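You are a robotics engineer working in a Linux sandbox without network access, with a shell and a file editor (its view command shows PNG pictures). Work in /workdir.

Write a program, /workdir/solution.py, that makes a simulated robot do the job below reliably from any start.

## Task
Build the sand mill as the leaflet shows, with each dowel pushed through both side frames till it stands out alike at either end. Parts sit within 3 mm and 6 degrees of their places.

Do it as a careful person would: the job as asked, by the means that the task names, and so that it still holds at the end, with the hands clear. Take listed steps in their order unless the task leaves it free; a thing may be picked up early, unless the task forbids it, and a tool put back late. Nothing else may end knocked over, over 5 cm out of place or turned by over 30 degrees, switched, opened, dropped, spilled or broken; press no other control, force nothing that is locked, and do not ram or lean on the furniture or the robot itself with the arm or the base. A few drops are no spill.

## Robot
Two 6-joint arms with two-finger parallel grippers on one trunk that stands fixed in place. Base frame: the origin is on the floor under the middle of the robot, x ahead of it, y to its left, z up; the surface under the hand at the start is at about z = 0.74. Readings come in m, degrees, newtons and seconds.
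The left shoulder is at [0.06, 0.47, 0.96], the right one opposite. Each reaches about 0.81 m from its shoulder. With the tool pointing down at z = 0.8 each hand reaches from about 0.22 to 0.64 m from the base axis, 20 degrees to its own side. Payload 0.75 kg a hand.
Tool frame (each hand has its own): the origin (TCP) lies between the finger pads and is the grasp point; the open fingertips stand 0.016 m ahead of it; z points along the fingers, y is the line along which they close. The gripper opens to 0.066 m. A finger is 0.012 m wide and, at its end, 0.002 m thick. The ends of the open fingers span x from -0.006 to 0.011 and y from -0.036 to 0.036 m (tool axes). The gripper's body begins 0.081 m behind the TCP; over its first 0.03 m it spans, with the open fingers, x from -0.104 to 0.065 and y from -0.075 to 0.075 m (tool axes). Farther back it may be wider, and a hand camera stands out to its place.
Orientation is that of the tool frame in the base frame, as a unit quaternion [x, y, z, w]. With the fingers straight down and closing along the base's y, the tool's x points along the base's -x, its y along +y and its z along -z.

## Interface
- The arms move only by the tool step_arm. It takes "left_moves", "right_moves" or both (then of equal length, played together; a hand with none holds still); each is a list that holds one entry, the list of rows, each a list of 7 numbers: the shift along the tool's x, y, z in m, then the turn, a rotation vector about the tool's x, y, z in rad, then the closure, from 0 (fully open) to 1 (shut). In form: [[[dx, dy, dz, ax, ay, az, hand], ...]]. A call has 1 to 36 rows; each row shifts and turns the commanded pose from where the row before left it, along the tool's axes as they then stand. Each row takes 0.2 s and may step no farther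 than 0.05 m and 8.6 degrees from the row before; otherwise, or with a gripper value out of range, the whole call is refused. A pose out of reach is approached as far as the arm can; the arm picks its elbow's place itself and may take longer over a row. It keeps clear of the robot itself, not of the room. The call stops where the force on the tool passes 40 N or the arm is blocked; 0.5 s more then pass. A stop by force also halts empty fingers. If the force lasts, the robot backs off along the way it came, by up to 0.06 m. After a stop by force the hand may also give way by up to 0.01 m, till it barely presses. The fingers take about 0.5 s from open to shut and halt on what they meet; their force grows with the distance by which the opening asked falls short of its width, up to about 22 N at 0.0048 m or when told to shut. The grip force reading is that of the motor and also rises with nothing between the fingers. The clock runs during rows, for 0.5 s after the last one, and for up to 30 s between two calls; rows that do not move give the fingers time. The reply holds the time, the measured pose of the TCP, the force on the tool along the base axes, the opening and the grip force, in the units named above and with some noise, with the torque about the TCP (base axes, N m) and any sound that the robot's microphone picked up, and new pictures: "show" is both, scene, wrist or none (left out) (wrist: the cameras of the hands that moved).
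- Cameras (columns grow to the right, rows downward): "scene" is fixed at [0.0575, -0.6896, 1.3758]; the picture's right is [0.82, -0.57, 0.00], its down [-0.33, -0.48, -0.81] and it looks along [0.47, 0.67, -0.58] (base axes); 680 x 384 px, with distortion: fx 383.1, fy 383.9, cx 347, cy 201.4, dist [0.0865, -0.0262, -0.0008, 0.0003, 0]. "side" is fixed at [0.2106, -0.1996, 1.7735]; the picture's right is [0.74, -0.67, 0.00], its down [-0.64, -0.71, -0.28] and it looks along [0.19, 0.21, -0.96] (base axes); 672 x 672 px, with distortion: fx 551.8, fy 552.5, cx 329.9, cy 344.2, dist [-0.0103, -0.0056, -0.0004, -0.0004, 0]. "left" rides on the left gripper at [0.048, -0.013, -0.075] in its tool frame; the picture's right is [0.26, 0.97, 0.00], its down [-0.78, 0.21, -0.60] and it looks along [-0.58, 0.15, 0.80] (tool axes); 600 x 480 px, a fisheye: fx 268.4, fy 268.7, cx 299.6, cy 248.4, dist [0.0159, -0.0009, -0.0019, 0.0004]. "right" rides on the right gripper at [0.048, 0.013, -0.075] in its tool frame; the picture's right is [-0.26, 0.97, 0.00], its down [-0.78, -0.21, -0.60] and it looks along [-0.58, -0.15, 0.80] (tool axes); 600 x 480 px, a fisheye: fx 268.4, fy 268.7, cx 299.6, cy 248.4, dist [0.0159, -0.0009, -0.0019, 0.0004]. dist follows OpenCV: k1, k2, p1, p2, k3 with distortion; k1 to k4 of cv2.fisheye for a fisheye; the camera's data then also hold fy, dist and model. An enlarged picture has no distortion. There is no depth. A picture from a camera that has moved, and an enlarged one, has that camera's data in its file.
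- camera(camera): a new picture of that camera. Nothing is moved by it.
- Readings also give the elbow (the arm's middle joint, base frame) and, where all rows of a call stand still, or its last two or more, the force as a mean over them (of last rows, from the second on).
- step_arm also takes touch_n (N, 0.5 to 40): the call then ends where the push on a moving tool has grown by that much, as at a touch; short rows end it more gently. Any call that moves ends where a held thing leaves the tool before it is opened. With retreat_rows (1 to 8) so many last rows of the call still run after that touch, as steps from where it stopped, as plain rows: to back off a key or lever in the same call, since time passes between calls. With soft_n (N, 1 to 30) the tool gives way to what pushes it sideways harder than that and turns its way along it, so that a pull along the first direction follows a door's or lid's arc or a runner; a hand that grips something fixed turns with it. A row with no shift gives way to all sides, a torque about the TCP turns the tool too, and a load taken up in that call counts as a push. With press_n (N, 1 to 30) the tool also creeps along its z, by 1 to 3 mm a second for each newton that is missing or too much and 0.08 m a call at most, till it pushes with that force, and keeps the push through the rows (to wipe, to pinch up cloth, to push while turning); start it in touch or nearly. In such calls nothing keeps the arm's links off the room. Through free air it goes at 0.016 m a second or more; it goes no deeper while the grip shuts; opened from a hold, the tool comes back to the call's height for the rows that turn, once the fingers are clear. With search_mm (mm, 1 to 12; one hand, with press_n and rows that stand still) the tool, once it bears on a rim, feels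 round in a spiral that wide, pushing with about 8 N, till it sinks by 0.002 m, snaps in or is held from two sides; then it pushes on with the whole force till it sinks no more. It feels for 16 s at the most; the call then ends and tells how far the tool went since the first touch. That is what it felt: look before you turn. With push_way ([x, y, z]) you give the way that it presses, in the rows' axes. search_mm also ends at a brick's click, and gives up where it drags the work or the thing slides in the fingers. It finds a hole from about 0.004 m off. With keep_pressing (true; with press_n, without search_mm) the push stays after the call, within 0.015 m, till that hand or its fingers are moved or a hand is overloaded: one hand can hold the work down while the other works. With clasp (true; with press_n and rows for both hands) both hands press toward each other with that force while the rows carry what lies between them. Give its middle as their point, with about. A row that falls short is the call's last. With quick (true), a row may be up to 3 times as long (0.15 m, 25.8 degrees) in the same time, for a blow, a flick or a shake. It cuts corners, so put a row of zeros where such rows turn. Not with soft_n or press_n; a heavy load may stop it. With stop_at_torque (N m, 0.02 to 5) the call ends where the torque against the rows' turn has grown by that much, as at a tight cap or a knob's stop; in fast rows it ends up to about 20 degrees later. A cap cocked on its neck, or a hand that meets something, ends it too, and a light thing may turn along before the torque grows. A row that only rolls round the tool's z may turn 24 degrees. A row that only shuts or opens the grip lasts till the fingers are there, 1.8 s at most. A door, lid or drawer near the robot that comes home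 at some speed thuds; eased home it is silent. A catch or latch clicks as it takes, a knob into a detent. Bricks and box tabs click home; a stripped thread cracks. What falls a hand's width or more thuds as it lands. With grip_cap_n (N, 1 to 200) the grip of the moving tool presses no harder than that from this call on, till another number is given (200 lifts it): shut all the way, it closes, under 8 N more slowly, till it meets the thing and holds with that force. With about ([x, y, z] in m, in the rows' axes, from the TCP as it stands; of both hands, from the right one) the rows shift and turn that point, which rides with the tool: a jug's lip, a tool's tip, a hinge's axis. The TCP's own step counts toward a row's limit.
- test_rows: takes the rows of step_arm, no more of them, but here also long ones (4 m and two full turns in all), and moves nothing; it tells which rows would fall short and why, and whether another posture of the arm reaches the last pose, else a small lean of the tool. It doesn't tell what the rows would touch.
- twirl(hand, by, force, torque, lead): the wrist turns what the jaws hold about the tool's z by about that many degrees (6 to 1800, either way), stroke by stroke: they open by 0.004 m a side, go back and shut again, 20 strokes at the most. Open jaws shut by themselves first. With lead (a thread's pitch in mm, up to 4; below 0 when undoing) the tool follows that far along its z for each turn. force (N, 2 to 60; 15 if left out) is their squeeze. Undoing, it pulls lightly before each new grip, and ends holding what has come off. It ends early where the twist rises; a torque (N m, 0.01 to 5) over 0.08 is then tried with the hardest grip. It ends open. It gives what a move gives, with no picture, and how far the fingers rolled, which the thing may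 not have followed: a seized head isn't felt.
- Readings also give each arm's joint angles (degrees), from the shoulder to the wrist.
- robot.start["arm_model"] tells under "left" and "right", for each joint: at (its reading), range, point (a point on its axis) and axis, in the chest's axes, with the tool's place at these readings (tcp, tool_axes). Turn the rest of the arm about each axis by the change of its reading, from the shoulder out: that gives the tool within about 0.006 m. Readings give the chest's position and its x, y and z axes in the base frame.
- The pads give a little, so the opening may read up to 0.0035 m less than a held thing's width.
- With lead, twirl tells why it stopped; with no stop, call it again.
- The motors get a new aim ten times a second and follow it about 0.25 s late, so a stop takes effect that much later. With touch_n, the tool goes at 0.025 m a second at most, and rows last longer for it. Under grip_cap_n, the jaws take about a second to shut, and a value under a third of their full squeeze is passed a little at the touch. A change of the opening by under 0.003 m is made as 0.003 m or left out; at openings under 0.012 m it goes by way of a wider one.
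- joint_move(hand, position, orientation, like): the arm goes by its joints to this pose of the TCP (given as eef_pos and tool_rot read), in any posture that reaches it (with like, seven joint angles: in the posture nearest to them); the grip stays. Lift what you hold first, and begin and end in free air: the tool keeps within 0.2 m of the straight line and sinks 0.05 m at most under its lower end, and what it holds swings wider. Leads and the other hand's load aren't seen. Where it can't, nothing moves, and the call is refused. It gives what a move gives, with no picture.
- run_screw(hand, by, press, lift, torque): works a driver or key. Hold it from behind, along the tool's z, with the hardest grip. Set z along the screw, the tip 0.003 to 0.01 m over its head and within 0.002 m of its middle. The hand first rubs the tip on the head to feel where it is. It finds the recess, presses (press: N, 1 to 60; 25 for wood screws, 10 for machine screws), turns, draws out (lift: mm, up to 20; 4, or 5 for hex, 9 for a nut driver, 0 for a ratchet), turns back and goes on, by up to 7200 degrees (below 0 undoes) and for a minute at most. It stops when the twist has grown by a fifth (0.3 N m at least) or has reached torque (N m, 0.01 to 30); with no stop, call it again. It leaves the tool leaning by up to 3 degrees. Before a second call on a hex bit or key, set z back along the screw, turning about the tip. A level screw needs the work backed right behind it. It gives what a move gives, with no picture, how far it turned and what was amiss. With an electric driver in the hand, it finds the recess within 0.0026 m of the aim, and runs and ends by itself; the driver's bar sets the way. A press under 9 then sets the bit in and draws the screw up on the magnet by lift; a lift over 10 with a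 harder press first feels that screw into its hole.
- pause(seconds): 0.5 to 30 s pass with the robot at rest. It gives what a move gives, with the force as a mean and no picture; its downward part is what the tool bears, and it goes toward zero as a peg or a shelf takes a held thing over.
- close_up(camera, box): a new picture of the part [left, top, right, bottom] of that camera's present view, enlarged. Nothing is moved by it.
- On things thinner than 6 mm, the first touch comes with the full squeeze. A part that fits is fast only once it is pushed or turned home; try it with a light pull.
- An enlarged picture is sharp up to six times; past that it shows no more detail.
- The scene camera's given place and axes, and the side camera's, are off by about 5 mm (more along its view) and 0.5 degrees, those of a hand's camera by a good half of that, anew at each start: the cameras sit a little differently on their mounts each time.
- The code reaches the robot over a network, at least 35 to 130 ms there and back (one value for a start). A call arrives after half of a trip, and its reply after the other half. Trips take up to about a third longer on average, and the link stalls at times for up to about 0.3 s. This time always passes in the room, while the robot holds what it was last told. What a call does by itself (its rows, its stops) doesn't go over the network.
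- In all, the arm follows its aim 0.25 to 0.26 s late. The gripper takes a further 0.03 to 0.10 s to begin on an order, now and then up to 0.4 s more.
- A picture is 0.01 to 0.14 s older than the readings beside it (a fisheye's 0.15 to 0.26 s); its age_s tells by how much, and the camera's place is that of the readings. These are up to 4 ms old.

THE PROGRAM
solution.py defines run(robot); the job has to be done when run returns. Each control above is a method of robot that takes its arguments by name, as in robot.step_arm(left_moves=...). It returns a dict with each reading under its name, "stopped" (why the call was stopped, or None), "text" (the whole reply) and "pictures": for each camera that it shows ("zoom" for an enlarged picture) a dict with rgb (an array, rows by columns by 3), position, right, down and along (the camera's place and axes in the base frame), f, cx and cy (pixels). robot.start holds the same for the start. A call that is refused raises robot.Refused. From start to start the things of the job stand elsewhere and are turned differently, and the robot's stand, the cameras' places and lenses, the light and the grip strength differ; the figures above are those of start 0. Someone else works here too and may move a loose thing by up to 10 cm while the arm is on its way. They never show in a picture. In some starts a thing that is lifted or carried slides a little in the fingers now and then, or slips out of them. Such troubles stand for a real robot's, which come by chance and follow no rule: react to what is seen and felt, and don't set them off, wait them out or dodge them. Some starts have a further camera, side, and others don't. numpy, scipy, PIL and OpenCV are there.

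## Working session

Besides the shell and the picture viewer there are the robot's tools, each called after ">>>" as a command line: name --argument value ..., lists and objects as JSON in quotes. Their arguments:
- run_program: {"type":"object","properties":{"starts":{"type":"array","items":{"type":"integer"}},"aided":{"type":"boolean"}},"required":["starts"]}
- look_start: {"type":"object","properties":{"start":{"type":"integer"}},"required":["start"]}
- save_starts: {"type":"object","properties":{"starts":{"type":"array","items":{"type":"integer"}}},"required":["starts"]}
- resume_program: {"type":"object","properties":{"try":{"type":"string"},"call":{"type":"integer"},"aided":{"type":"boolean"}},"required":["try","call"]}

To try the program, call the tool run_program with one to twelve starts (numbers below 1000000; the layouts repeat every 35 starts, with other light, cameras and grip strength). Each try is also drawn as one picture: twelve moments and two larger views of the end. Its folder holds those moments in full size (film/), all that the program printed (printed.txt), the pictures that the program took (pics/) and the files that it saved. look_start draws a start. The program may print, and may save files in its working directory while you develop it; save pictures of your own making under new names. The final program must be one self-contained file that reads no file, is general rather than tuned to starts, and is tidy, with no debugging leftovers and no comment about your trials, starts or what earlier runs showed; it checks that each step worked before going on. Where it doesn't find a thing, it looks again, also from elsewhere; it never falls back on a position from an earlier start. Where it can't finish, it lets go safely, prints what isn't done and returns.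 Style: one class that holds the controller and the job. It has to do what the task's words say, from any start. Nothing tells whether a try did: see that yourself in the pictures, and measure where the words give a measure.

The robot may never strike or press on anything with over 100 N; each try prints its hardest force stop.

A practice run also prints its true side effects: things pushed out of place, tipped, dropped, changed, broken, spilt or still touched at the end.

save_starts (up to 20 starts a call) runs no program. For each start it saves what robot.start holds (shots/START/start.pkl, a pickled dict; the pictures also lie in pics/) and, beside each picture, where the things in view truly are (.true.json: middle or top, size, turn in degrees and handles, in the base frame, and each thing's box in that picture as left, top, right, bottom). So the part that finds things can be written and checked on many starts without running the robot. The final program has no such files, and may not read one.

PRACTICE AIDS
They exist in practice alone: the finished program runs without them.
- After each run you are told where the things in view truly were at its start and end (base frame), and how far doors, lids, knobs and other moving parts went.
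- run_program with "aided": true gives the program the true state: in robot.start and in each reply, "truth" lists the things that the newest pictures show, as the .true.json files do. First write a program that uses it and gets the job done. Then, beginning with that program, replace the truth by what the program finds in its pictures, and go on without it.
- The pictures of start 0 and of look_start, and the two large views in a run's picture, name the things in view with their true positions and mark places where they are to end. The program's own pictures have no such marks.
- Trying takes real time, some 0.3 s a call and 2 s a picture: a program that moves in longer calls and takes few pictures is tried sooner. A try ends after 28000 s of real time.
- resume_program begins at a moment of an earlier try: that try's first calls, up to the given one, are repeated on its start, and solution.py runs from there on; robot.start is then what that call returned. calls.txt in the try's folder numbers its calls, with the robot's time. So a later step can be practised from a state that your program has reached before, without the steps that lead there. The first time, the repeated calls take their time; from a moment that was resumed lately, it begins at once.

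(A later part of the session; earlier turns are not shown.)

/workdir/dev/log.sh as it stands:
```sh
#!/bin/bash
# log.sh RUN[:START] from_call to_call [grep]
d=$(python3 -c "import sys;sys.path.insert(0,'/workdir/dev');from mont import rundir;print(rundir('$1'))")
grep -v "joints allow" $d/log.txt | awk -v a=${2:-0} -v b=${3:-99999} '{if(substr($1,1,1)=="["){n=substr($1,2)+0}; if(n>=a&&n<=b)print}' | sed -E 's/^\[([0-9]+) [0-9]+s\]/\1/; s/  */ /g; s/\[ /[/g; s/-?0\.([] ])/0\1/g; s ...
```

```bash
cd /workdir && for d in runs/054_* runs/058_* runs/067_* runs/069_*; do echo -n "${d#runs/} "; grep STATUS $d/log.txt 2>/dev/null | tail -1 | cut -d' ' -f4- | tr -s ' ' | sed 's/\[ /[/g; s/ \]/]/g' | python3 -c "
import sys,re
s=sys.stdin.read()
print(' '.join(re.findall(r'lean (\S+)',s)),'|',' '.join(n[:3]+':'+v.split()[1] for n,v in re.findall(r'(dowel \d|deck|yellow|red|hopper|sieve|frame \d) \[([^\]]*)\]',s)),'|',' '.join(n[:3]+':'+v.split()[0] for n,v in re.findall(r'(deck|hopper|sieve) \[([^\]]*)\]',s)))"; done; W=170 dev/log.sh 069:107 0 9999 'SETBACK\|TRUTH\|ENTERED\|FED' | head -150
```

```text
054_start69 -0.0 0.0 | dec:-0. fra:25. fra:-25. hop:0.1 sie:1.1 yel:-4. red:-3.4 dow:-1.3 dow:0.7 dow:-0.5 dow:0. | dec:-0.6 hop:-14.6 sie:-15.3
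054_start70 0.4 0.3 | dec:-1.2 fra:24.9 fra:-25.2 hop:-1.4 sie:-1.1 yel:1.5 red:3.2 dow:-1.5 dow:0.5 dow:-1.4 dow:-1.7 | dec:-0.4 hop:-14.1 sie:-14.2
054_start71 0.3 0.3 | dec:-0.9 fra:-25. fra:25. hop:-1.3 sie:-1.8 yel:3.4 red:3.5 dow:0.6 dow:0.5 dow:-0.7 dow:-0.6 | dec:0.4 hop:-13.7 sie:-13.6
054_start72 -0.2 -0.3 | dec:0.5 fra:25. fra:-25. hop:0.6 sie:0.6 yel:-2.8 red:-0.9 dow:0.8 dow:0.3 dow:0.6 dow:0.3 | dec:0.1 hop:-14.7 sie:-14.2
054_start74 0.0 0.0 | dec:0.3 fra:25. fra:-25. hop:0.9 sie:0.5 yel:2.3 red:-1.4 dow:0. dow:1. dow:1.1 dow:-0.9 | dec:-0.7 hop:-15. sie:-15.8
054_start75 0.0 -0.1 | dec:-0.1 fra:25. fra:-24.9 hop:-0. sie:0.3 yel:-0.3 red:-4. dow:0.1 dow:1.3 dow:-0.4 dow:0.5 | dec:0.2 hop:-13.2 sie:-13.8
054_start76 -0.1 | fra:25. | 
054_start77 0.0 -0.2 | dec:0.1 fra:25.1 fra:-25. hop:-0. sie:1. yel:-1.3 red:3. dow:0.9 dow:0.5 dow:-0.4 dow:1.3 | dec:-0.4 hop:-14.3 sie:-14.6
058_start79  |  | 
058_start80  |  | 
058_start81  |  | 
058_start82  |  | 
058_start83 0.1 3.4 | fra:25.1 fra:-25.2 yel:-4.5 red:-0.5 dow:-69.6 dow:-4.5 | 
058_start84  |  | 
058_start85  |  | 
058_start86  |  | 
058_start87 -0.2 -0.3 | fra:25. fra:-24.9 yel:-3.5 red:-1.9 dow:-0.4 dow:1.8 | 
058_start88 -0.0 0.0 | dec:-0.2 fra:-25.1 fra:25. hop:-0.4 sie:-0.9 yel:1.4 red:3.9 dow:0.1 dow:0.1 dow:-0.6 dow:0.5 | dec:0.5 hop:-13. sie:-13.
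058_start89 0.1 0.1 | dec:0. fra:24.9 fra:-25.1 hop:0.2 sie:0. yel:3.4 dow:0.5 dow:-0.7 dow:-0.1 dow:-0.3 red:3.9 | dec:-0.1 hop:-14. sie:-13.7
058_start90 0.2 0.0 | dec:-0.2 fra:25. fra:-25.2 hop:-0.4 yel:1.7 red:1.5 dow:-0.3 dow:0.3 dow:1.1 dow:0.4 sie:-0.7 | dec:0.2 hop:-13.6 sie:-13.7
067_start91 0.2 0.3 | dec:-0.7 fra:-25. fra:25.1 hop:-0.2 sie:-1. yel:1. red:-0.4 dow:-1.4 dow:-0.2 dow:-0.9 dow:-0.8 | dec:0.2 hop:-14.1 sie:-14.
067_start92 -0.1 -0.3 | dec:0.5 fra:25.2 fra:-25. hop:0.5 sie:-0.2 yel:-1.2 red:-1.3 dow:0.3 dow:0.2 dow:0.3 dow:1.4 | dec:0.6 hop:-12.8 sie:-12.9
067_start93 0.2 -0.0 | dec:-0.3 fra:24.9 fra:-25.1 hop:-0.6 red:2.8 dow:-0.1 dow:0.7 dow:0.3 dow:0.1 yel:2.6 sie:0.2 | dec:-0.3 hop:-14.7 sie:-14.6
067_start94 0.0 -0.1 | dec:-0.2 fra:25.2 fra:-25. hop:-0. sie:-0.5 yel:-0.5 red:-3. dow:-0.3 dow:-0.9 dow:-0.1 dow:0.3 | dec:0.2 hop:-13.8 sie:-13.5
067_start95 0.1 -0.1 | dec:-0.3 fra:25.1 fra:-25.1 hop:-0.7 sie:-0.3 yel:-1.1 dow:0.5 dow:-0.7 dow:-0.1 dow:-0.2 red:-1.1 | dec:0. hop:-14. sie:-13.5
067_start96 -0.1 0.1 | fra:-25.1 fra:25. red:-1.2 dow:0.3 dow:-1. dow:-1.3 dow:0.3 yel:-1.7 dec:-0.5 | dec:0.5
067_start97 0.2 0.0 | dec:-0.6 fra:24.9 fra:-25.2 hop:-0.3 sie:0.6 yel:2.2 red:2.4 dow:-0.9 dow:0.4 dow:1.1 dow:-1.1 | dec:-0.1 hop:-14. sie:-14.6
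067_start98 -0.0 -0.3 | dec:0.4 fra:25.1 fra:-24.9 hop:-0.1 sie:-0.2 yel:-3.9 red:-1.4 dow:-0.7 dow:-0.9 dow:1.9 dow:1.4 | dec:0.1 hop:-14. sie:-13.7
069_start100 -0.1 -0.0 | fra:-25. fra:25.1 hop:0.2 sie:0.9 yel:-3.2 red:-2.9 dow:-0.3 dow:-0.1 dow:0.5 dow:0.5 dec:0.2 | hop:-14.4 sie:-15.4 dec:0.
069_start101 0.2 0.1 | dec:-0.6 fra:25.1 fra:-25.1 hop:-0.6 sie:0.4 yel:-3.1 red:-1.9 dow:-0.6 dow:-1.1 dow:-0.2 dow:-0.1 | dec:-0.5 hop:-14.2 sie:-14.2
069_start102 0.2 0.1 | dec:0. fra:24.9 fra:-25.1 hop:0.1 sie:0.2 yel:1.4 red:0.7 dow:-0.6 dow:-2.2 dow:-0.3 dow:0.5 | dec:-0.7 hop:-15.3 sie:-16.
069_start104 -0.2 -0.1 | dec:0.6 fra:-25. fra:25.1 hop:1. sie:1.5 yel:-2.4 red:-0.2 dow:0.1 dow:-0.4 dow:1.2 dow:0.6 | dec:-0.4 hop:-14.7 sie:-14.8
069_start105 0.0 -0.0 | dec:0.1 fra:-25. fra:25.1 hop:-0.4 sie:-0.2 yel:-3.5 red:-3.3 dow:0.4 dow:0.5 dow:0.6 dow:-0.3 | dec:0. hop:-13.7 sie:-13.7
069_start106 -0.1 -0.2 | dec:-0.2 fra:25. fra:-25. hop:-0.1 sie:-1. yel:-2.8 dow:-1.3 dow:-0.6 dow:0.7 dow:0.9 red:-1.3 | dec:-0. hop:-14.2 sie:-14.8
069_start107 0.2 0.0 | dec:-0.3 fra:25.3 fra:-24.9 hop:-0.2 sie:0.3 yel:-4.3 red:-3.1 dow:0.7 dow:-1.4 dow:1.1 dow:-0.9 | dec:-0. hop:-14. sie:-14.8
069_start99 -0.1 0.0 | dec:0.5 fra:-25. fra:25. hop:1. sie:0.1 yel:1.3 red:1.6 dow:-0.8 dow:0.8 dow:-1.4 dow:0. | dec:0.3 hop:-14. sie:-13.3
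```

```bash
cd /workdir && cat dev/log.sh; grep -n 'SETBACK\|TRUTH\|ENTERED\|FED\|resume\|pull_out\|braced\| axle \|SITE' runs/069_start107/log.txt | tr -s ' ' | cut -c1-190 | sed -n 20,150p
```

```text
#!/bin/bash
# log.sh RUN[:START] from_call to_call [grep]
d=$(python3 -c "import sys;sys.path.insert(0,'/workdir/dev');from mont import rundir;print(rundir('$1'))")
grep -v "joints allow" $d/log.txt | awk -v a=${2:-0} -v b=${3:-99999} '{if(substr($1,1,1)=="["){n=substr($1,2)+0}; if(n>=a&&n<=b)print}' | sed -E 's/^\[([0-9]+) [0-9]+s\]/\1/; s/  */ /g; s/\[ /[/g; s/-?0\.([] ])/0\1/g; s/: True//; s/ sur / s/; s/ n / n/; s/ sh / /' | grep -E "${4:-.}" | grep -vE "^[0-9]+ go " | sed 's/np.float64//g; s/\(\.[0-9][0-9]\)[0-9]*/\1/g' | grep -vE '^ ' | cut -c1-${W:-150}
849:[359 582s] FED 0 0 left 4.0 d [-0.5 -22.3 1.1] [-0.0 1.0] w [-0.1 -3.4 0.7] l [0.6 3.5] b [399.8 93.6 -15.1] s [0.1 -0.1 -0.1 -0.3 -0.0 0.5] [-0.1 0.2 -0.1 -0.2 -0.1 0.0] up 0.5 tip -0.3
861:[362 586s] FED 1 1 left 0.7 d [-0.5 -19.1 0.7] [-0.0 -0.2] w [-0.1 -3.2 0.6] l [0.7 3.4] b [399.7 93.5 -15.2] s [-0.0 -0.0 -0.0 0.0 0.1 -0.0] [-0.2 0.2 -0.1 -0.1 -0.1 -0.1] up 0.7 tip -0
871:[372 600s] braced [-0.4 -0.2 0.2 -0.2 0.3 -0. ] lean [np.float64(0.2), np.float64(-0.0)]
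891:[377 604s] FED 0 0 left 14.2 d [-0.0 -14.2 0.3] [0.2 1.0] w None l [-0.1 0.2] b [399.9 93.6 -15.3] s [0.1 -0.1 -0.0 -0.3 -0.1 0.5] [0.0 -0.2 0.3 -0.1 -0.3 0.0] up 0.1 tip -0.0
903:[380 607s] FED 0 0 left 9.8 d [0.0 -9.8 0.1] [0.3 0.8] w None l [0.1 0.4] b [399.8 93.5 -15.3] s [0.1 -0.2 0.0 -0.2 -0.2 0.4] [0.0 -0.3 0.4 -0.1 -0.5 0.1] up 0.2 tip -0.0
915:[383 611s] FED 0 0 left 6.1 d [-0.0 -6.1 -0.0] [0.4 0.2] w None l [-0.4 0.2] b [399.5 93.7 -15.3] s [0.0 -0.1 0.0 0.2 0.1 0.0] [-0.0 -0.4 0.3 -0.1 -0.3 0.1] up 0.3 tip 0.1
927:[386 614s] FED 0 0 left 2.7 d [-0.1 -2.7 -0.4] [0.6 0.2] w None l [-0.4 0.2] b [399.5 93.7 -15.4] s [0.1 -0.1 0.0 0.1 -0.0 0.0] [-0.1 -0.4 0.2 0.0 -0.2 0.1] up 0.0 tip 0.1
939:[389 618s] FED 0 0 left 0.0 d [0.1 -0.0 -0.2] [0.5 0.5] w None l [-0.0 0.2] b [399.6 93.7 -15.4] s [0.0 -0.2 -0.1 -0.7 0.0 0.8] [-0.1 -0.3 0.0 0.0 -0.1 0.1] up 0.1 tip 0.1
941:[390 618s] TRUTH frame [ -1. -25. 78.] t0 frame [ 1. 25. 78.] t0 wheel [24. 1. 53.] dowel [24. -1. 54.]
955:[397 625s] TRUTH frame [ -1. -25. 78.] t0 frame [ 1. 25. 78.] t0 wheel [24. 1. 53.] dowel [24. 0. 54.]
957:[397 625s] axle dowel 3 high axle red
1104:[487 777s] ENTERED 1.2094170992004065 72.66098118195417 [ 0.2 -0.3] [399.7 92.9 -15.4]
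1122:[492 782s] FED 0 0 left 49.8 d [0.2 -68.7 1.3] [0.0 -0.5] w [0.4 -0.5 0.8] l [-0.3 0.0] b [399.7 93.0 -15.4] s [0.2 -0.0 0.0 0.1 -0.0 -0.1] [-0.1 0.0 -0.0 0.0 0.0 -0.1] up -0.1 tip -0.0
1134:[495 786s] FED 0 0 left 46.7 d [0.6 -66.1 1.6] [0.3 -0.5] w [0.4 -0.6 0.9] l [0.3 0.2] b [400.0 93.0 -15.4] s [0.2 0.0 0.0 0.2 0.2 -0.3] [-0.2 0.0 -0.0 -0.0 -0.0 -0.1] up 0.1 tip 0.1
1146:[498 790s] FED 0 0 left 42.9 d [0.9 -62.3 2.7] [-0.2 -0.6] w [0.0 -0.9 0.7] l [0.3 0.1] b [399.9 92.8 -15.3] s [0.3 0.1 0.1 0.4 0.1 -0.5] [-0.2 0.1 -0.1 -0.1 -0.0 -0.0] up 1.1 tip 0.5
1158:[501 793s] FED 0 0 left 38.3 d [0.5 -57.4 1.6] [0.2 -0.0] w [-0.0 -1.1 0.8] l [0.0 0.2] b [399.7 92.8 -15.3] s [0.2 0.0 0.1 0.2 0.1 -0.3] [-0.1 0.2 -0.1 -0.1 0.0 0.0] up 1.0 tip 0.5
1170:[504 797s] FED 0 0 left 33.4 d [0.4 -52.5 1.3] [0.2 0.2] w [0.1 -1.1 0.8] l [-0.1 0.1] b [399.6 92.7 -15.3] s [0.2 -0.0 0.1 0.2 0.1 -0.5] [-0.1 0.2 -0.1 -0.1 0.0 0.0] up 0.8 tip 0.4
1182:[507 801s] FED 0 0 left 29.9 d [0.2 -48.5 1.6] [0.6 1.0] w [-0.1 -1.3 1.0] l [-0.5 0.2] b [399.9 92.8 -15.3] s [0.1 -0.0 0.0 0.1 0.1 -0.4] [-0.1 0.2 -0.1 -0.1 0.1 0.0] up 1.1 tip 0.3
1194:[510 805s] FED 0 0 left 26.2 d [0.4 -44.9 1.2] [0.4 1.2] w [0.3 -1.4 1.1] l [-0.2 0.5] b [399.7 92.8 -15.3] s [0.1 -0.1 0.1 0.3 0.1 -0.3] [-0.1 0.2 -0.2 -0.2 0.1 0.0] up 1.0 tip 0.4
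1206:[513 808s] FED 0 0 left 24.4 d [1.1 -43.3 1.4] [0.3 1.0] w [0.9 -0.9 1.0] l [0.3 0.8] b [400.1 92.9 -15.4] s [0.3 -0.2 0.1 0.1 0.1 0.1] [-0.3 0.3 -0.2 -0.2 0.2 0.0] up 0.8 tip 0.6
1218:[516 812s] FED 0 1 left 23.1 d [1.0 -42.2 1.4] [0.3 0.7] w [1.0 -0.1 0.6] l [0.6 0.8] b [400.0 92.8 -15.4] s [0.5 -0.2 0.3 0.7 0.0 -0.6] [-0.4 0.3 -0.3 -0.2 0.3 0.1] up 1.1 tip 0.5
1230:[519 816s] FED 1 2 left 22.2 d [0.6 -41.6 1.4] [0.5 1.0] w [0.4 0.4 0.8] l [0.6 0.5] b [399.7 92.7 -15.3] s [0.5 -0.3 0.2 0.4 0.0 -0.3] [-0.5 0.4 -0.4 -0.2 0.2 0.1] up 0.7 tip 0.4
1259:[532 832s] FED 0 0 left 23.5 d [1.0 -42.1 0.7] [0.0 0.7] w [1.0 -0.1 0.3] l [0.6 1.4] b [400.5 92.6 -15.3] s [0.2 -0.2 0.2 0.4 -0.0 0.1] [-0.4 -0.0 0.0 -0.1 -0.1 -0.0] up 0.7 tip 0.4
1271:[535 835s] FED 1 1 left 21.3 d [0.9 -40.5 1.5] [0.3 0.4] w [0.6 1.6 0.4] l [0.6 0.7] b [400.4 92.4 -15.3] s [0.3 -0.3 0.2 0.4 -0.0 0.1] [-0.6 0.0 -0.1 -0.2 -0.2 0.0] up 0.4 tip 0.2
1283:[538 839s] FED 2 0 left 19.4 d [1.1 -38.7 1.1] [1.2 1.6] w [1.5 2.2 0.4] l [1.4 1.3] b [400.6 92.3 -15.2] s [0.2 -0.3 0.1 0.3 0.3 -0.1] [-0.8 0.1 -0.1 -0.3 -0.3 -0.2] up 0.9 tip 0.4
1295:[541 843s] FED 0 1 left 19.1 d [1.1 -38.6 1.2] [0.9 1.5] w [1.4 1.9 0.7] l [1.5 1.2] b [400.7 92.2 -15.1] s [0.3 -0.3 0.2 0.6 0.4 -0.3] [-0.8 0.2 -0.2 -0.4 -0.3 -0.2] up 1.0 tip 0.5
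1307:[544 847s] FED 1 2 left 18.7 d [1.0 -38.2 1.0] [0.6 0.7] w [1.4 1.7 1.1] l [1.3 1.0] b [400.6 91.9 -15.1] s [0.5 -0.3 0.2 0.6 0.3 -0.2] [-0.8 0.3 -0.4 -0.4 -0.3 0.0] up 1.2 tip 0.5
1336:[565 877s] FED 2 0 left 20.4 d [0.5 -39.1 0.1] [0.4 0.7] w [1.1 0.7 0.6] l [1.0 1.7] b [401.8 91.7 -15.1] s [0.2 -0.1 0.1 0.1 0.0 0.1] [-0.4 -0.0 0.0 -0.2 -0.1 -0.1] up 0.5 tip 0.2
1348:[568 880s] FED 3 1 left 18.1 d [0.7 -37.5 0.4] [0.7 0.8] w [1.2 1.7 0.4] l [1.2 1.1] b [401.8 91.9 -15.1] s [0.2 -0.1 0.1 0.2 0.3 -0.0] [-0.8 0.1 -0.2 -0.2 -0.1 -0.3] up 0.9 tip 0.4
1360:[571 884s] FED 4 0 left 17.5 d [1.0 -36.9 1.0] [0.9 1.8] w [1.2 2.1 0.9] l [1.8 1.6] b [402.6 91.4 -14.9] s [0.4 -0.2 0.3 0.7 0.3 -0.5] [-0.8 0.1 -0.1 -0.4 -0.3 -0.2] up 1.1 tip 0.5
1372:[574 888s] FED 0 1 left 17.3 d [1.5 -36.6 1.9] [1.5 1.6] w [2.1 2.3 1.6] l [1.4 1.4] b [403.0 91.3 -14.8] s [0.5 -0.3 0.2 0.4 0.2 -0.3] [-0.8 0.2 -0.2 -0.6 -0.4 -0.2] up 1.7 tip 0.9
1384:[577 892s] FED 1 2 left 17.3 d [1.3 -36.2 1.5] [1.3 1.1] w [1.7 2.3 1.1] l [0.7 1.1] b [403.3 91.1 -14.8] s [0.6 -0.4 0.3 0.6 0.2 -0.4] [-0.8 0.3 -0.2 -0.5 -0.4 -0.3] up 1.4 tip 0.7
1414:[599 924s] FED 2 0 left 18.6 d [0.9 -37.0 0.2] [-0.5 0.3] w [1.2 1.3 0.9] l [0.6 1.5] b [403.8 90.8 -14.7] s [0.2 -0.1 0.1 0.1 0.0 0.1] [-0.5 0.0 0.0 -0.1 -0.2 -0.1] up 1.3 tip 0.6
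1426:[602 928s] FED 3 1 left 17.2 d [0.4 -36.0 -0.1] [-0.0 -0.2] w [1.1 2.1 0.9] l [0.5 0.9] b [404.0 90.8 -14.7] s [0.3 -0.1 0.1 0.2 0.2 -0.0] [-0.8 0.1 -0.1 -0.3 -0.3 0.1] up 0.9 tip 0.5
1438:[605 932s] FED 4 0 left 16.6 d [1.1 -35.5 1.2] [0.6 1.0] w [1.4 2.0 1.3] l [0.8 1.2] b [404.2 90.6 -14.6] s [0.4 -0.2 0.2 0.3 0.2 -0.1] [-0.8 0.2 -0.1 -0.3 -0.4 0.1] up 1.2 tip 0.7
1450:[608 935s] FED 5 1 left 16.4 d [0.6 -35.4 1.1] [0.7 0.2] w [1.3 1.9 1.2] l [0.6 0.9] b [404.2 90.5 -14.6] s [0.6 -0.3 0.3 0.8 0.1 -0.6] [-0.8 0.3 -0.2 -0.4 -0.4 0.1] up 1.4 tip 0.7
1462:[611 939s] FED 6 2 left 16.5 d [0.1 -35.5 0.2] [0.6 -1.4] w [1.7 1.5 1.3] l [0.5 0.8] b [404.1 90.6 -14.6] s [0.5 -0.4 0.2 0.3 0.0 -0.3] [-0.8 0.4 -0.3 -0.4 -0.4 -0.0] up 1.6 tip 0.8
1492:[624 955s] FED 7 0 left 26.4 d [0.7 -44.2 -0.4] [0.1 -0.2] w [1.5 -0.6 1.2] l [0.3 2.0] b [404.1 90.2 -14.5] s [0.2 -0.2 0.2 0.4 -0.0 -0.1] [-0.4 -0.0 0.1 -0.0 -0.1 0.1] up 2.1 tip 1.3
1504:[627 959s] FED 8 1 left 25.9 d [0.3 -43.9 0.4] [-0.0 -2.0] w [1.4 -0.8 1.8] l [0.5 2.0] b [404.4 90.3 -14.5] s [0.3 -0.4 0.3 0.5 -0.1 -0.1] [-0.6 0.1 0.1 -0.1 -0.3 0.0] up 2.8 tip 1.5
1516:[630 962s] FED 9 2 left 26.0 d [0.2 -43.8 0.2] [-0.6 -3.0] w [1.5 -1.0 2.0] l [0.5 2.2] b [404.2 90.0 -14.6] s [0.1 -0.6 0.3 0.8 0.2 -0.5] [-0.8 0.2 0.1 -0.1 -0.2 0.1] up 2.8 tip 1.5
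1520:[631 966s] SETBACK ('the arm stopped in row 10 (right hand): the held thing left the tool; the commanded pose is now the measured one',) ['assemble', 'g', 'g', 'axle', 'g', 'push_home',
1597:[671 1016s] TRUTH frame [ 0. -21. 78.] t3 frame [ 0. 29. 78.] t3 wheel [24. 3. 53.] wheel [-26. 4. 89.] dowel [24. 2. 54.] dowel [-26. -32. 96.]
1598:[671 1016s] resume dowel 3
1652:[714 1087s] FED 0 0 left 17.4 d [0.0 -35.6 -0.1] [1.4 1.8] w [0.7 0.7 0.6] l [2.5 3.8] b [405.9 90.3 -14.3] s [0.2 -0.2 0.1 -0.0 0.3 0.3] [-0.8 0.0 -0.1 -0.1 -0.1 -0.3] up 0.3 tip -0.1
1664:[717 1090s] FED 1 1 left 16.6 d [0.9 -34.9 0.6] [0.9 2.5] w [1.2 0.9 2.2] l [1.8 3.0] b [406.3 90.2 -14.2] s [0.4 -0.3 0.2 0.1 0.4 0.3] [-0.8 0.2 -0.2 -0.4 -0.3 -0.4] up 0.9 tip 0.4
1676:[720 1094s] FED 2 2 left 15.3 d [0.5 -33.8 0.5] [1.2 1.4] w [0.9 1.2 1.3] l [1.0 1.9] b [406.9 89.8 -14.1] s [0.5 -0.4 0.3 0.4 0.4 -0.1] [-0.8 0.3 -0.2 -0.5 -0.4 -0.2] up 0.7 tip 0.2
1705:[737 1117s] FED 0 0 left 14.3 d [0.7 -33.0 0.4] [0.5 -0.4] w [0.8 1.5 0.9] l [1.0 1.7] b [407.7 89.3 -13.9] s [0.2 -0.1 0.1 0.1 0.0 0.2] [-0.5 0.0 -0.0 -0.1 -0.2 -0.2] up 0.4 tip 0.2
1717:[740 1120s] FED 1 1 left 14.1 d [0.5 -32.5 0.1] [0.8 0.6] w [0.7 1.3 1.1] l [1.3 2.3] b [408.2 89.1 -13.8] s [0.3 -0.2 0.2 0.2 0.1 0.2] [-0.8 0.2 -0.2 -0.3 -0.3 -0.3] up 0.3 tip 0.1
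1729:[743 1124s] FED 2 2 left 13.4 d [1.4 -31.7 1.3] [1.1 1.7] w [1.4 1.3 2.8] l [1.4 2.5] b [409.0 88.8 -13.7] s [0.4 -0.2 0.2 0.4 0.2 0.2] [-0.8 0.4 -0.3 -0.4 -0.4 -0.5] up 1.3 tip 0.7
1761:[765 1156s] FED 0 0 left 12.9 d [1.4 -31.5 1.0] [0.6 0.4] w [1.4 1.1 2.2] l [1.7 2.5] b [410.0 88.1 -13.5] s [0.3 -0.1 0.1 -0.1 0.2 0.6] [-0.6 0.1 0.1 -0.1 -0.3 -0.2] up 1.1 tip 0.7
1773:[768 1160s] FED 1 1 left 12.5 d [1.2 -31.0 1.1] [1.3 1.4] w [1.4 1.1 2.3] l [1.5 2.4] b [411.1 87.6 -13.4] s [0.5 -0.1 0.2 0.1 0.1 0.4] [-0.8 0.2 0.0 -0.4 -0.4 -0.2] up 1.1 tip 0.6
1785:[771 1164s] FED 2 2 left 11.2 d [1.2 -30.0 1.1] [1.3 1.5] w [1.4 1.2 2.2] l [1.0 1.6] b [412.3 87.3 -13.2] s [0.7 -0.2 0.2 0.3 0.3 0.4] [-0.8 0.3 -0.0 -0.7 -0.4 -0.2] up 1.2 tip 0.6
1815:[793 1197s] FED 0 0 left 11.4 d [1.4 -30.2 1.1] [0.1 -0.4] w [1.3 0.5 1.6] l [2.0 2.5] b [414.0 86.2 -12.9] s [0.2 -0.0 -0.0 -0.4 0.2 0.8] [-0.6 0.0 0.1 -0.1 -0.2 -0.1] up 0.9 tip 0.6
1827:[796 1201s] FED 1 1 left 10.8 d [0.9 -29.7 0.8] [0.4 -0.5] w [0.9 0.4 1.5] l [2.8 3.4] b [415.2 85.7 -12.8] s [0.4 -0.1 0.1 0.0 0.2 0.3] [-0.8 0.2 -0.2 -0.4 -0.2 -0.2] up 0.7 tip 0.3
1839:[799 1204s] FED 2 2 left 9.7 d [1.4 -28.8 1.2] [0.7 0.5] w [1.4 0.3 2.5] l [3.1 3.3] b [416.8 85.0 -12.5] s [0.6 -0.1 0.1 -0.4 0.4 0.8] [-0.8 0.4 -0.3 -0.4 -0.2 -0.3] up 1.3 tip 0.7
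1868:[821 1238s] FED 0 0 left 8.9 d [1.2 -27.6 1.1] [0.4 -0.2] w [1.1 1.0 1.8] l [1.9 2.7] b [418.4 84.4 -12.3] s [0.2 0.0 -0.0 -0.0 0.3 0.3] [-0.7 0.1 0.0 -0.0 -0.3 -0.2] up 0.9 tip 0.6
1880:[824 1241s] FED 1 1 left 9.1 d [1.2 -27.5 1.0] [0.5 0.9] w [1.0 0.8 2.2] l [2.3 3.5] b [419.9 83.7 -12.1] s [0.6 -0.2 0.4 0.3 -0.1 0.1] [-0.8 0.3 -0.1 -0.3 -0.3 -0.2] up 1.0 tip 0.6
1892:[827 1245s] FED 2 2 left 8.4 d [0.9 -26.8 0.7] [1.0 1.0] w [1.0 1.0 1.8] l [2.0 3.1] b [421.4 83.3 -11.9] s [0.8 -0.3 0.4 0.4 0.1 0.2] [-0.8 0.4 -0.3 -0.5 -0.4 -0.3] up 0.9 tip 0.4
1921:[849 1277s] FED 3 0 left 7.4 d [1.0 -26.2 0.8] [0.5 0.1] w [0.8 1.3 1.6] l [1.2 1.9] b [423.2 82.3 -11.6] s [0.3 -0.0 0.1 -0.0 0.1 0.2] [-0.5 0.0 0.0 -0.1 -0.2 -0.2] up 0.6 tip 0.4
1933:[852 1281s] FED 0 1 left 7.6 d [1.0 -26.1 0.8] [0.5 0.8] w [0.7 1.3 1.9] l [1.4 2.3] b [423.8 81.9 -11.5] s [0.5 -0.1 0.3 0.4 0.0 -0.0] [-0.8 0.3 -0.2 -0.3 -0.3 -0.2] up 0.6 tip 0.4
1945:[855 1285s] FED 1 2 left 7.9 d [0.9 -26.4 0.4] [1.0 1.1] w [0.7 1.0 1.7] l [1.8 2.7] b [425.5 81.4 -11.2] s [0.7 -0.3 0.5 0.5 -0.1 -0.2] [-0.8 0.4 -0.3 -0.5 -0.3 -0.2] up 0.4 tip 0.3
1974:[877 1317s] FED 2 0 left 7.3 d [0.9 -26.2 0.8] [0.2 -0.5] w [0.6 1.2 0.9] l [0.9 1.3] b [427.2 80.6 -10.9] s [0.3 -0.0 0.2 0.4 0.1 0.0] [-0.5 -0.0 0.1 -0.0 -0.1 -0.1] up 0.5 tip 0.4
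1986:[880 1320s] FED 3 1 left 5.8 d [1.0 -24.8 0.6] [0.2 -0.0] w [0.7 1.3 1.5] l [1.3 1.7] b [428.1 80.4 -10.8] s [0.5 -0.1 0.2 0.1 0.2 0.4] [-0.8 0.2 -0.2 -0.1 -0.1 -0.2] up 0.7 tip 0.4
1998:[883 1324s] FED 0 0 left 6.5 d [1.5 -25.1 0.9] [0.5 0.9] w [1.1 0.9 2.2] l [2.1 3.0] b [429.3 79.9 -10.7] s [0.8 -0.2 0.5 0.5 -0.0 -0.0] [-0.8 0.4 -0.3 -0.4 -0.2 -0.3] up 1.0 tip 0.7
2010:[886 1328s] FED 1 1 left 6.0 d [1.0 -24.6 0.7] [0.9 1.3] w [0.8 0.9 1.8] l [1.7 2.6] b [430.6 79.5 -10.5] s [0.8 -0.3 0.5 0.5 -0.0 -0.0] [-0.8 0.4 -0.3 -0.6 -0.4 -0.3] up 0.7 tip 0.4
2022:[889 1332s] FED 2 2 left 7.4 d [1.1 -25.8 0.5] [0.7 0.7] w [0.8 0.7 1.6] l [1.3 2.3] b [431.3 79.3 -10.4] s [0.8 -0.4 0.6 0.7 0.1 -0.1] [-0.8 0.6 -0.6 -0.4 -0.3 -0.5] up 0.6 tip 0.5
2053:[911 1364s] FED 3 0 left 6.9 d [0.9 -25.3 0.3] [0.2 -0.7] w [0.6 0.7 1.1] l [1.9 2.9] b [432.7 77.5 -9.6] s [0.3 -0.2 0.3 0.2 -0.2 0.1] [-0.5 0.1 -0.0 -0.1 -0.2 -0.0] up 0.2 tip 0.3
2065:[914 1368s] FED 4 1 left 7.0 d [1.5 -25.2 1.1] [0.1 0.2] w [1.0 0.6 2.7] l [2.0 3.4] b [434.0 77.0 -9.4] s [0.6 -0.3 0.7 0.7 -0.3 -0.1] [-0.8 0.2 -0.1 -0.2 -0.4 -0.1] up 1.3 tip 0.9
2077:[917 1372s] FED 5 2 left 7.0 d [1.4 -25.0 0.7] [0.9 0.9] w [1.1 0.5 2.3] l [1.3 2.9] b [435.4 76.4 -9.2] s [0.8 -0.3 0.6 0.5 -0.1 -0.1] [-0.8 0.3 -0.0 -0.4 -0.6 -0.2] up 0.8 tip 0.7
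2107:[929 1386s] FED 6 0 left 6.5 d [1.0 -24.2 0.8] [0.0 -0.4] w [0.7 0.6 1.3] l [0.8 2.6] b [437.3 75.7 -8.9] s [0.5 -0.1 0.2 -0.2 -0.0 0.3] [-0.5 0.0 0.1 -0.0 -0.2 -0.0] up 0.6 tip 0.4
2119:[932 1389s] FED 7 1 left 6.6 d [1.5 -24.2 1.3] [0.1 0.5] w [1.1 0.5 2.4] l [1.5 3.6] b [438.6 75.3 -8.7] s [0.7 -0.1 0.1 -0.3 0.2 0.7] [-0.8 0.2 -0.2 -0.2 -0.2 -0.0] up 1.1 tip 0.7
2131:[935 1393s] FED 8 2 left 6.6 d [1.4 -23.9 1.2] [0.7 0.5] w [1.2 0.3 2.2] l [0.8 3.1] b [440.1 74.6 -8.5] s [0.8 -0.3 0.5 -0.2 -0.1 0.2] [-0.8 0.3 -0.1 -0.3 -0.3 -0.2] up 0.6 tip 0.6
2161:[952 1416s] FED 9 0 left 6.5 d [1.6 -24.1 1.2] [-0.0 -0.8] w [1.3 -0.1 1.6] l [0.6 2.7] b [441.1 74.2 -8.3] s [0.3 -0.1 0.2 0.0 -0.1 0.2] [-0.5 0.0 0.1 0.0 -0.2 -0.1] up 0.8 tip 0.8
2173:[955 1420s] FED 10 1 left 6.6 d [1.2 -24.0 0.5] [0.3 -0.3] w [0.9 -0.1 1.5] l [0.7 2.9] b [442.1 73.9 -8.2] s [0.7 -0.2 0.2 -0.2 0.0 0.6] [-0.8 0.1 -0.0 -0.1 -0.3 -0.1] up 0.5 tip 0.5
2185:[958 1424s] FED 11 2 left 6.6 d [1.2 -23.8 0.9] [0.2 -0.1] w [1.0 -0.3 1.7] l [0.9 3.3] b [442.6 73.7 -8.1] s [0.8 -0.2 0.3 -0.1 0.1 0.5] [-0.8 0.3 -0.3 -0.3 -0.2 -0.0] up 0.9 tip 0.7
2215:[972 1441s] FED 12 0 left 6.5 d [2.2 -24.0 1.7] [-0.1 -0.6] w [1.8 -0.6 2.5] l [1.2 3.5] b [443.5 73.5 -7.9] s [0.2 -0.1 0.4 0.5 -0.2 -0.0] [-0.5 0.0 0.2 -0.0 -0.4 -0.2] up 1.4 tip 1.2
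2227:[975 1445s] FED 13 1 left 6.6 d [1.6 -23.9 1.2] [0.5 0.0] w [1.1 -0.8 2.4] l [1.5 3.8] b [445.1 73.2 -7.8] s [0.6 -0.3 0.6 0.5 -0.2 0.1] [-0.8 0.1 0.2 -0.2 -0.5 -0.1] up 1.0 tip 0.8
2229:[975 1445s] SETBACK ("the dowel 3 doesn't go through",) ['g', 'g', 'recover', 'g', 'settle', 'g', 'resume', 'g', 'push_home'] 
2277:[998 1479s] TRUTH frame [ 1. -25. 78.] t0 frame [-0. 29. 78.] t3 wheel [25. 3. 53.] wheel [-27. 2. 90.] dowel [24. 2. 54.] dowel [-26. -21. 93.]
2278:[998 1479s] resume dowel 3
2333:[1043 1552s] FED 0 0 left 2.2 d [-0.5 -20.1 -1.8] [0.4 -0.9] w [0.4 2.7 -0.2] l [-0.1 1.4] b [448.6 72.7 -7.9] s [0.8 -0.3 0.6 0.3 0.3 0.3] [-0.8 0.2 -0.2 -0.5 -0.1 -0.5] up -0.1 tip -0
2345:[1046 1556s] FED 0 0 left 1.2 d [-1.0 -19.7 -1.0] [0.3 -0.2] w [-0.2 2.7 0.4] l [-0.4 0.6] b [448.7 72.8 -8.0] s [0.7 -0.3 0.2 -0.4 0.3 0.6] [-0.8 0.6 -0.8 -0.6 0.3 -0.3] up 0.1 tip -0.
2357:[1056 1570s] braced [ 0.4 -1.9 0.6 0.2 -0.1 -0.2] lean [np.float64(0.7), np.float64(-0.2)]
2377:[1061 1574s] FED 0 0 left 19.9 d [-0.9 -19.9 -0.1] [0.2 -0.3] w None l [-0.0 0.7] b [447.1 75.4 -7.6] s [0.7 -0.3 0.2 0.2 0.0 -0.0] [-0.5 0.0 -0.1 -0.0 0.0 0.0] up -0.1 tip -0.2
2389:[1064 1577s] FED 1 1 left 20.1 d [-0.8 -20.1 -0.3] [0.1 -0.3] w None l [-0.0 0.6] b [446.6 77.0 -6.9] s [0.7 -0.3 0.3 0.6 -0.2 -0.4] [-0.6 -0.2 -0.1 -0.1 0.1 0.1] up -0.1 tip -0.1
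2401:[1067 1581s] FED 2 2 left 20.4 d [-0.7 -20.4 -0.5] [0.5 0.1] w None l [-1.0 -0.6] b [445.6 80.7 -6.0] s [0.6 -0.2 0.0 0.0 -0.1 0.4] [-0.5 -0.4 -0.0 -0.2 0.1 0.0] up -0.2 tip -0.1
2424:[1074 1589s] FED 3 0 left 22.0 d [-0.7 -22.0 -1.6] [0.1 -1.2] w None l [-0.7 -0.1] b [445.5 80.7 -6.0] s [-0.1 0.0 -0.0 0.1 0.2 -0.1] [0.2 -0.3 -0.1 -0.1 0.2 0.0] up -0.3 tip -0.0
2436:[1077 1593s] FED 4 0 left 20.3 d [-0.3 -20.3 -0.8] [-0.2 -0.1] w None l [0.1 0.8] b [445.9 81.0 -6.0] s [0.2 -0.1 0.1 0.3 -0.0 -0.2] [-0.0 -0.5 -0.3 -0.2 0.2 0.0] up -0.1 tip -0.0
2448:[1080 1597s] FED 5 1 left 20.0 d [-0.4 -20.0 0.0] [0.3 -0.0] w None l [0.1 0.8] b [446.8 81.8 -5.7] s [0.3 -0.1 0.2 0.6 0.1 -0.4] [-0.4 -0.5 -0.2 -0.1 0.0 -0.1] up -0.2 tip -0.1
2460:[1083 1600s] FED 6 2 left 20.3 d [-0.3 -20.3 -0.4] [0.5 0.8] w None l [-0.1 0.2] b [447.7 83.7 -5.3] s [0.3 -0.1 0.1 0.2 0.3 -0.1] [-0.6 -0.4 -0.2 0.0 -0.1 -0.3] up -0.1 tip -0.1
2483:[1090 1608s] FED 7 0 left 21.6 d [-0.8 -21.6 -1.6] [-0.7 -1.8] w None l [0.2 0.2] b [447.5 83.7 -5.2] s [0.1 -0.0 -0.0 -0.0 0.1 0.2] [-0.1 -0.1 0.0 -0.0 0.0 -0.1] up 0.0 tip -0.2
2495:[1093 1612s] FED 8 0 left 20.3 d [-0.3 -20.3 -1.0] [0.2 -0.2] w None l [0.1 0.2] b [448.6 85.0 -5.0] s [0.3 -0.2 0.1 -0.1 0.1 0.2] [-0.4 -0.1 0.0 -0.0 0.0 -0.1] up -0.2 tip -0.0
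2507:[1096 1616s] FED 9 1 left 20.4 d [-0.0 -20.4 -0.1] [0.2 0.5] w None l [0.2 0.3] b [449.0 85.8 -4.8] s [0.4 -0.2 0.2 0.2 0.1 -0.1] [-0.5 -0.1 -0.0 -0.0 -0.0 -0.1] up -0.2 tip -0.1
2519:[1099 1620s] FED 10 2 left 20.3 d [-0.1 -20.3 -0.5] [0.1 -0.0] w None l [0.1 -0.0] b [449.8 87.6 -4.5] s [0.4 -0.3 0.2 0.3 0.2 0.0] [-0.5 -0.1 -0.0 -0.1 -0.0 -0.1] up -0.1 tip -0.0
2542:[1106 1628s] FED 11 0 left 20.6 d [0.1 -20.6 -0.4] [0.1 0.5] w None l [0.3 0.2] b [450.4 88.0 -4.4] s [0.2 -0.1 0.1 -0.0 -0.0 0.1] [-0.1 -0.1 0.1 -0.1 -0.1 0.0] up -0.1 tip -0.1
2554:[1109 1631s] FED 12 0 left 20.5 d [-0.5 -20.5 -0.7] [0.6 0.1] w None l [0.1 0.1] b [451.6 90.0 -3.7] s [0.4 -0.2 0.1 0.1 0.1 -0.1] [-0.2 -0.1 0.1 -0.2 -0.1 0.0] up -0.3 tip -0.0
2566:[1112 1635s] FED 13 1 left 20.4 d [-0.3 -20.4 -1.0] [0.2 0.0] w None l [0.0 0.1] b [452.5 90.6 -3.5] s [0.5 -0.2 0.2 -0.0 0.1 -0.0] [-0.3 -0.1 -0.0 -0.3 0.1 0.0] up -0.2 tip -0.0
2578:[1115 1639s] FED 14 2 left 20.3 d [-0.8 -20.3 -0.4] [-0.0 -0.2] w None l [0.2 0.1] b [452.3 91.0 -3.4] s [0.5 -0.2 0.1 0.1 0.1 -0.2] [-0.3 -0.1 -0.1 -0.1 0.0 -0.0] up -0.1 tip -0.0
2580:[1115 1639s] SETBACK ("the dowel 3 doesn't go home",) ['g', 'g', 'recover', 'g', 'settle', 'g', 'resume', 'g', 'push_home'] 
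2625:[1138 1677s] TRUTH frame [ -1. -25. 78.] t0 frame [-0. 25. 78.] t0 wheel [24. 2. 53.] wheel [-26. 3. 93.] dowel [24. 0. 54.] dowel [-27. -20. 94.]
2658:[1163 1711s] braced [-0.7 0.2 0.5 -0.1 -0.3 -0.2] lean [np.float64(-0.2), np.float64(-0.2)]
2722:[1188 1730s] TRUTH frame [ -0. -30. 78.] t3 frame [ 1. 22. 78.] t2 wheel [24. -1. 53.] wheel [-26. -2. 94.] dowel [24. -3. 54.] dowel [-27. -25. 94.]
2723:[1188 1730s] resume dowel 3
2728:[1191 1735s] SETBACK ("the dowel 3 isn't where it was", 'dowel 3') ['g', 'g', 'recover', 'g', 'settle', 'g', 'resume', 'g', 'grip'] 
2941:[1260 1867s] TRUTH frame [ 0. -25. 78.] t0 frame [ 1. 30. 78.] t3 wheel [24. 2. 53.] wheel [-25. 2. 90.] dowel [24. 1. 54.] dowel [-26. -21. 93.]
2950:[1268 1877s] braced [ 1.5 -0.3 0.7 -0.1 0.3 0.1] lean [np.float64(0.2), np.float64(-2.8)]
2965:[1273 1881s] TRUTH frame [ 0. -25. 78.] t0 frame [ 1. 30. 78.] t3 wheel [24. 2. 53.] wheel [-26. 2. 89.] dowel [24. 1. 54.] dowel [-26. -21. 93.]
2966:[1273 1881s] resume dowel 3
3023:[1315 1946s] FED 0 0 left 2.1 d [-0.7 -20.0 0.4] [0.4 0.4] w [0.0 -2.8 0.2] l [1.4 3.0] b [434.9 88.3 -10.5] s [0.4 -0.2 0.2 0.6 0.2 -0.6] [-0.2 0.0 -0.1 -0.0 0.0 -0.1] up 0.1 tip -0.2
3035:[1318 1950s] FED 0 0 left 1.5 d [0.5 -18.8 2.4] [0.9 1.9] w [-0.2 -4.1 0.8] l [0.9 3.3] b [434.8 88.5 -10.4] s [0.3 -0.1 0.0 0.3 0.2 -0.2] [-0.2 0.1 -0.2 0.0 0.0 -0.1] up 0.1 tip -0.1
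3046:[1328 1964s] braced [-0.7 -0.9 -0.3 -0.1 -0.1 -0.1] lean [np.float64(0.2), np.float64(0.2)]
3066:[1333 1968s] FED 0 0 left 11.5 d [-0.2 -11.5 0.2] [0.2 0.6] w None l [-0.1 -0.0] b [434.5 88.7 -10.5] s [0.3 -0.1 -0.1 -0.2 0.1 -0.1] [-0.1 0.0 -0.0 0.1 -0.0 0.0] up -0.1 tip -0.0
3078:[1336 1972s] FED 0 0 left 7.3 d [-0.2 -7.3 -0.5] [0.2 -0.2] w None l [0.4 0.2] b [434.2 88.5 -10.5] s [0.2 -0.0 -0.1 0.0 0.2 -0.5] [-0.2 0.1 -0.0 0.1 -0.0 0.1] up -0.1 tip 0.0
3090:[1339 1975s] FED 0 0 left 2.6 d [-0.1 -2.6 -1.2] [0.2 -0.8] w None l [0.2 0.1] b [434.2 88.6 -10.4] s [0.0 0.0 -0.2 -0.1 0.4 -0.4] [-0.1 0.1 -0.0 -0.0 -0.0 0.1] up -0.2 tip 0.0
3102:[1342 1979s] FED 0 0 left -0.6 d [-0.4 0.6 -0.8] [-0.0 -0.2] w None l [-0.0 -0.1] b [434.1 88.7 -10.4] s [0.1 -0.0 0.0 0.3 0.1 -0.8] [-0.0 0.1 0.0 -0.1 0.0 0.1] up -0.2 tip -0.1
3104:[1343 1979s] TRUTH frame [ -1. -25. 78.] t0 frame [-0. 25. 78.] t0 wheel [23. 0. 53.] wheel [-27. 2. 93.] dowel [24. -1. 54.] dowel [-27. 1. 94.]
3119:[1350 1986s] TRUTH frame [ -1. -25. 78.] t0 frame [-0. 25. 78.] t0 wheel [23. 0. 53.] wheel [-27. 2. 93.] dowel [24. -1. 54.] dowel [-27. 1. 94.]
3215:[1411 2069s] TRUTH frame [ -1. -25. 78.] t0 frame [-0. 25. 78.] t0 wheel [23. 0. 53.] wheel [-27. 2. 93.] dowel [24. -1. 54.] dowel [-27. 1. 94.] deck [ -1. -0. 143.]
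3252:[1427 2086s] TRUTH frame [ -1. -25. 78.] t0 frame [-0. 25. 78.] t0 wheel [23. 0. 53.] wheel [-27. 2. 93.] dowel [24. -1. 54.] dowel [-27. 1. 94.] deck [ -1. -0. 143.]
3288:[1439 2091s] TRUTH frame [ -1. -25. 78.] t0 frame [-0. 25. 78.] t0 wheel [23. 0. 53.] wheel [-27. 2. 93.] dowel [24. -1. 54.] dowel [-27. 1. 94.] deck [ -1. -0. 143.]
3334:[1480 2155s] braced [ 0.3 -0.1 0.1 0.1 -0. -0.1] lean [np.float64(0.2), np.float64(0.2)]
3367:[1490 2164s] ENTERED 0.5862181899381804 72.15967826857856 [0.1 0.2] [434.6 89.1 -10.3]
3382:[1493 2168s] FED 0 0 left 62.3 d [0.1 -67.3 0.9] [0.2 0.9] w None l [0.1 -0.1] b [434.4 89.0 -10.3] s [0.1 -0.1 0.0 -0.0 0.1 0.1] [0.0 -0.1 0.3 -0.0 -0.2 0.0] up 0.1 tip 0.1
3396:[1496 2172s] FED 0 0 left 57.8 d [-0.1 -62.8 1.3] [-0.0 1.0] w None l [0.3 0.1] b [434.3 88.9 -10.3] s [0.0 -0.1 0.1 0.2 -0.0 -0.0] [-0.0 -0.1 0.4 -0.1 -0.3 -0.1] up -0.1 tip -0.0
3410:[1499 2175s] FED 0 0 left 53.9 d [-0.4 -58.9 0.8] [0.2 0.9] w None l [0.2 0.0] b [434.3 89.1 -10.2] s [0.0 -0.0 -0.0 -0.0 0.1 0.2] [-0.0 -0.1 0.4 -0.1 -0.3 -0.2] up 0.0 tip -0.1
3424:[1502 2179s] FED 0 0 left 49.3 d [-0.3 -54.3 0.6] [0.3 0.6] w None l [0.3 0.1] b [434.4 88.9 -10.2] s [-0.0 -0.0 0.0 0.1 0.0 -0.1] [-0.0 -0.1 0.4 -0.1 -0.2 -0.1] up 0.3 tip -0.1
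3438:[1505 2183s] FED 0 0 left 45.6 d [-0.3 -50.6 1.5] [0.2 1.2] w None l [0.4 0.2] b [434.6 88.6 -10.2] s [0.0 -0.0 0.0 0.2 0.1 -0.1] [0.0 -0.0 0.2 -0.1 -0.1 -0.0] up 0.1 tip -0.2
3452:[1508 2187s] FED 0 0 left 41.5 d [0.1 -46.5 -0.2] [0.0 -0.1] w None l [0.4 0.2] b [434.3 88.8 -10.2] s [0.1 -0.0 -0.0 0.0 0.0 -0.1] [0.0 0.1 0.0 -0.2 0.0 0.1] up 0.3 tip -0.0
3466:[1511 2190s] FED 0 0 left 37.9 d [-0.2 -42.9 -0.0] [-0.2 -0.2] w None l [0.2 0.0] b [434.4 89.1 -10.2] s [0.1 -0.0 -0.1 0.0 0.1 0.0] [0.1 0.1 -0.0 -0.2 0.1 0.1] up 0.2 tip 0.0
3480:[1514 2194s] FED 0 0 left 33.7 d [-0.3 -38.7 0.3] [0.1 -0.4] w None l [0.2 0.1] b [434.2 89.1 -10.2] s [-0.0 0.1 -0.2 0.0 0.3 0.0] [0.1 0.2 -0.1 -0.2 0.2 0.2] up 0.1 tip -0.0
3494:[1517 2198s] FED 0 0 left 29.7 d [-0.3 -34.7 0.3] [-0.2 -0.4] w None l [0.2 0.0] b [434.3 89.1 -10.2] s [0.1 -0.0 -0.1 -0.1 0.1 0.1] [-0.0 0.2 -0.1 0.1 0.1 -0.1] up 0.0 tip 0.0
```

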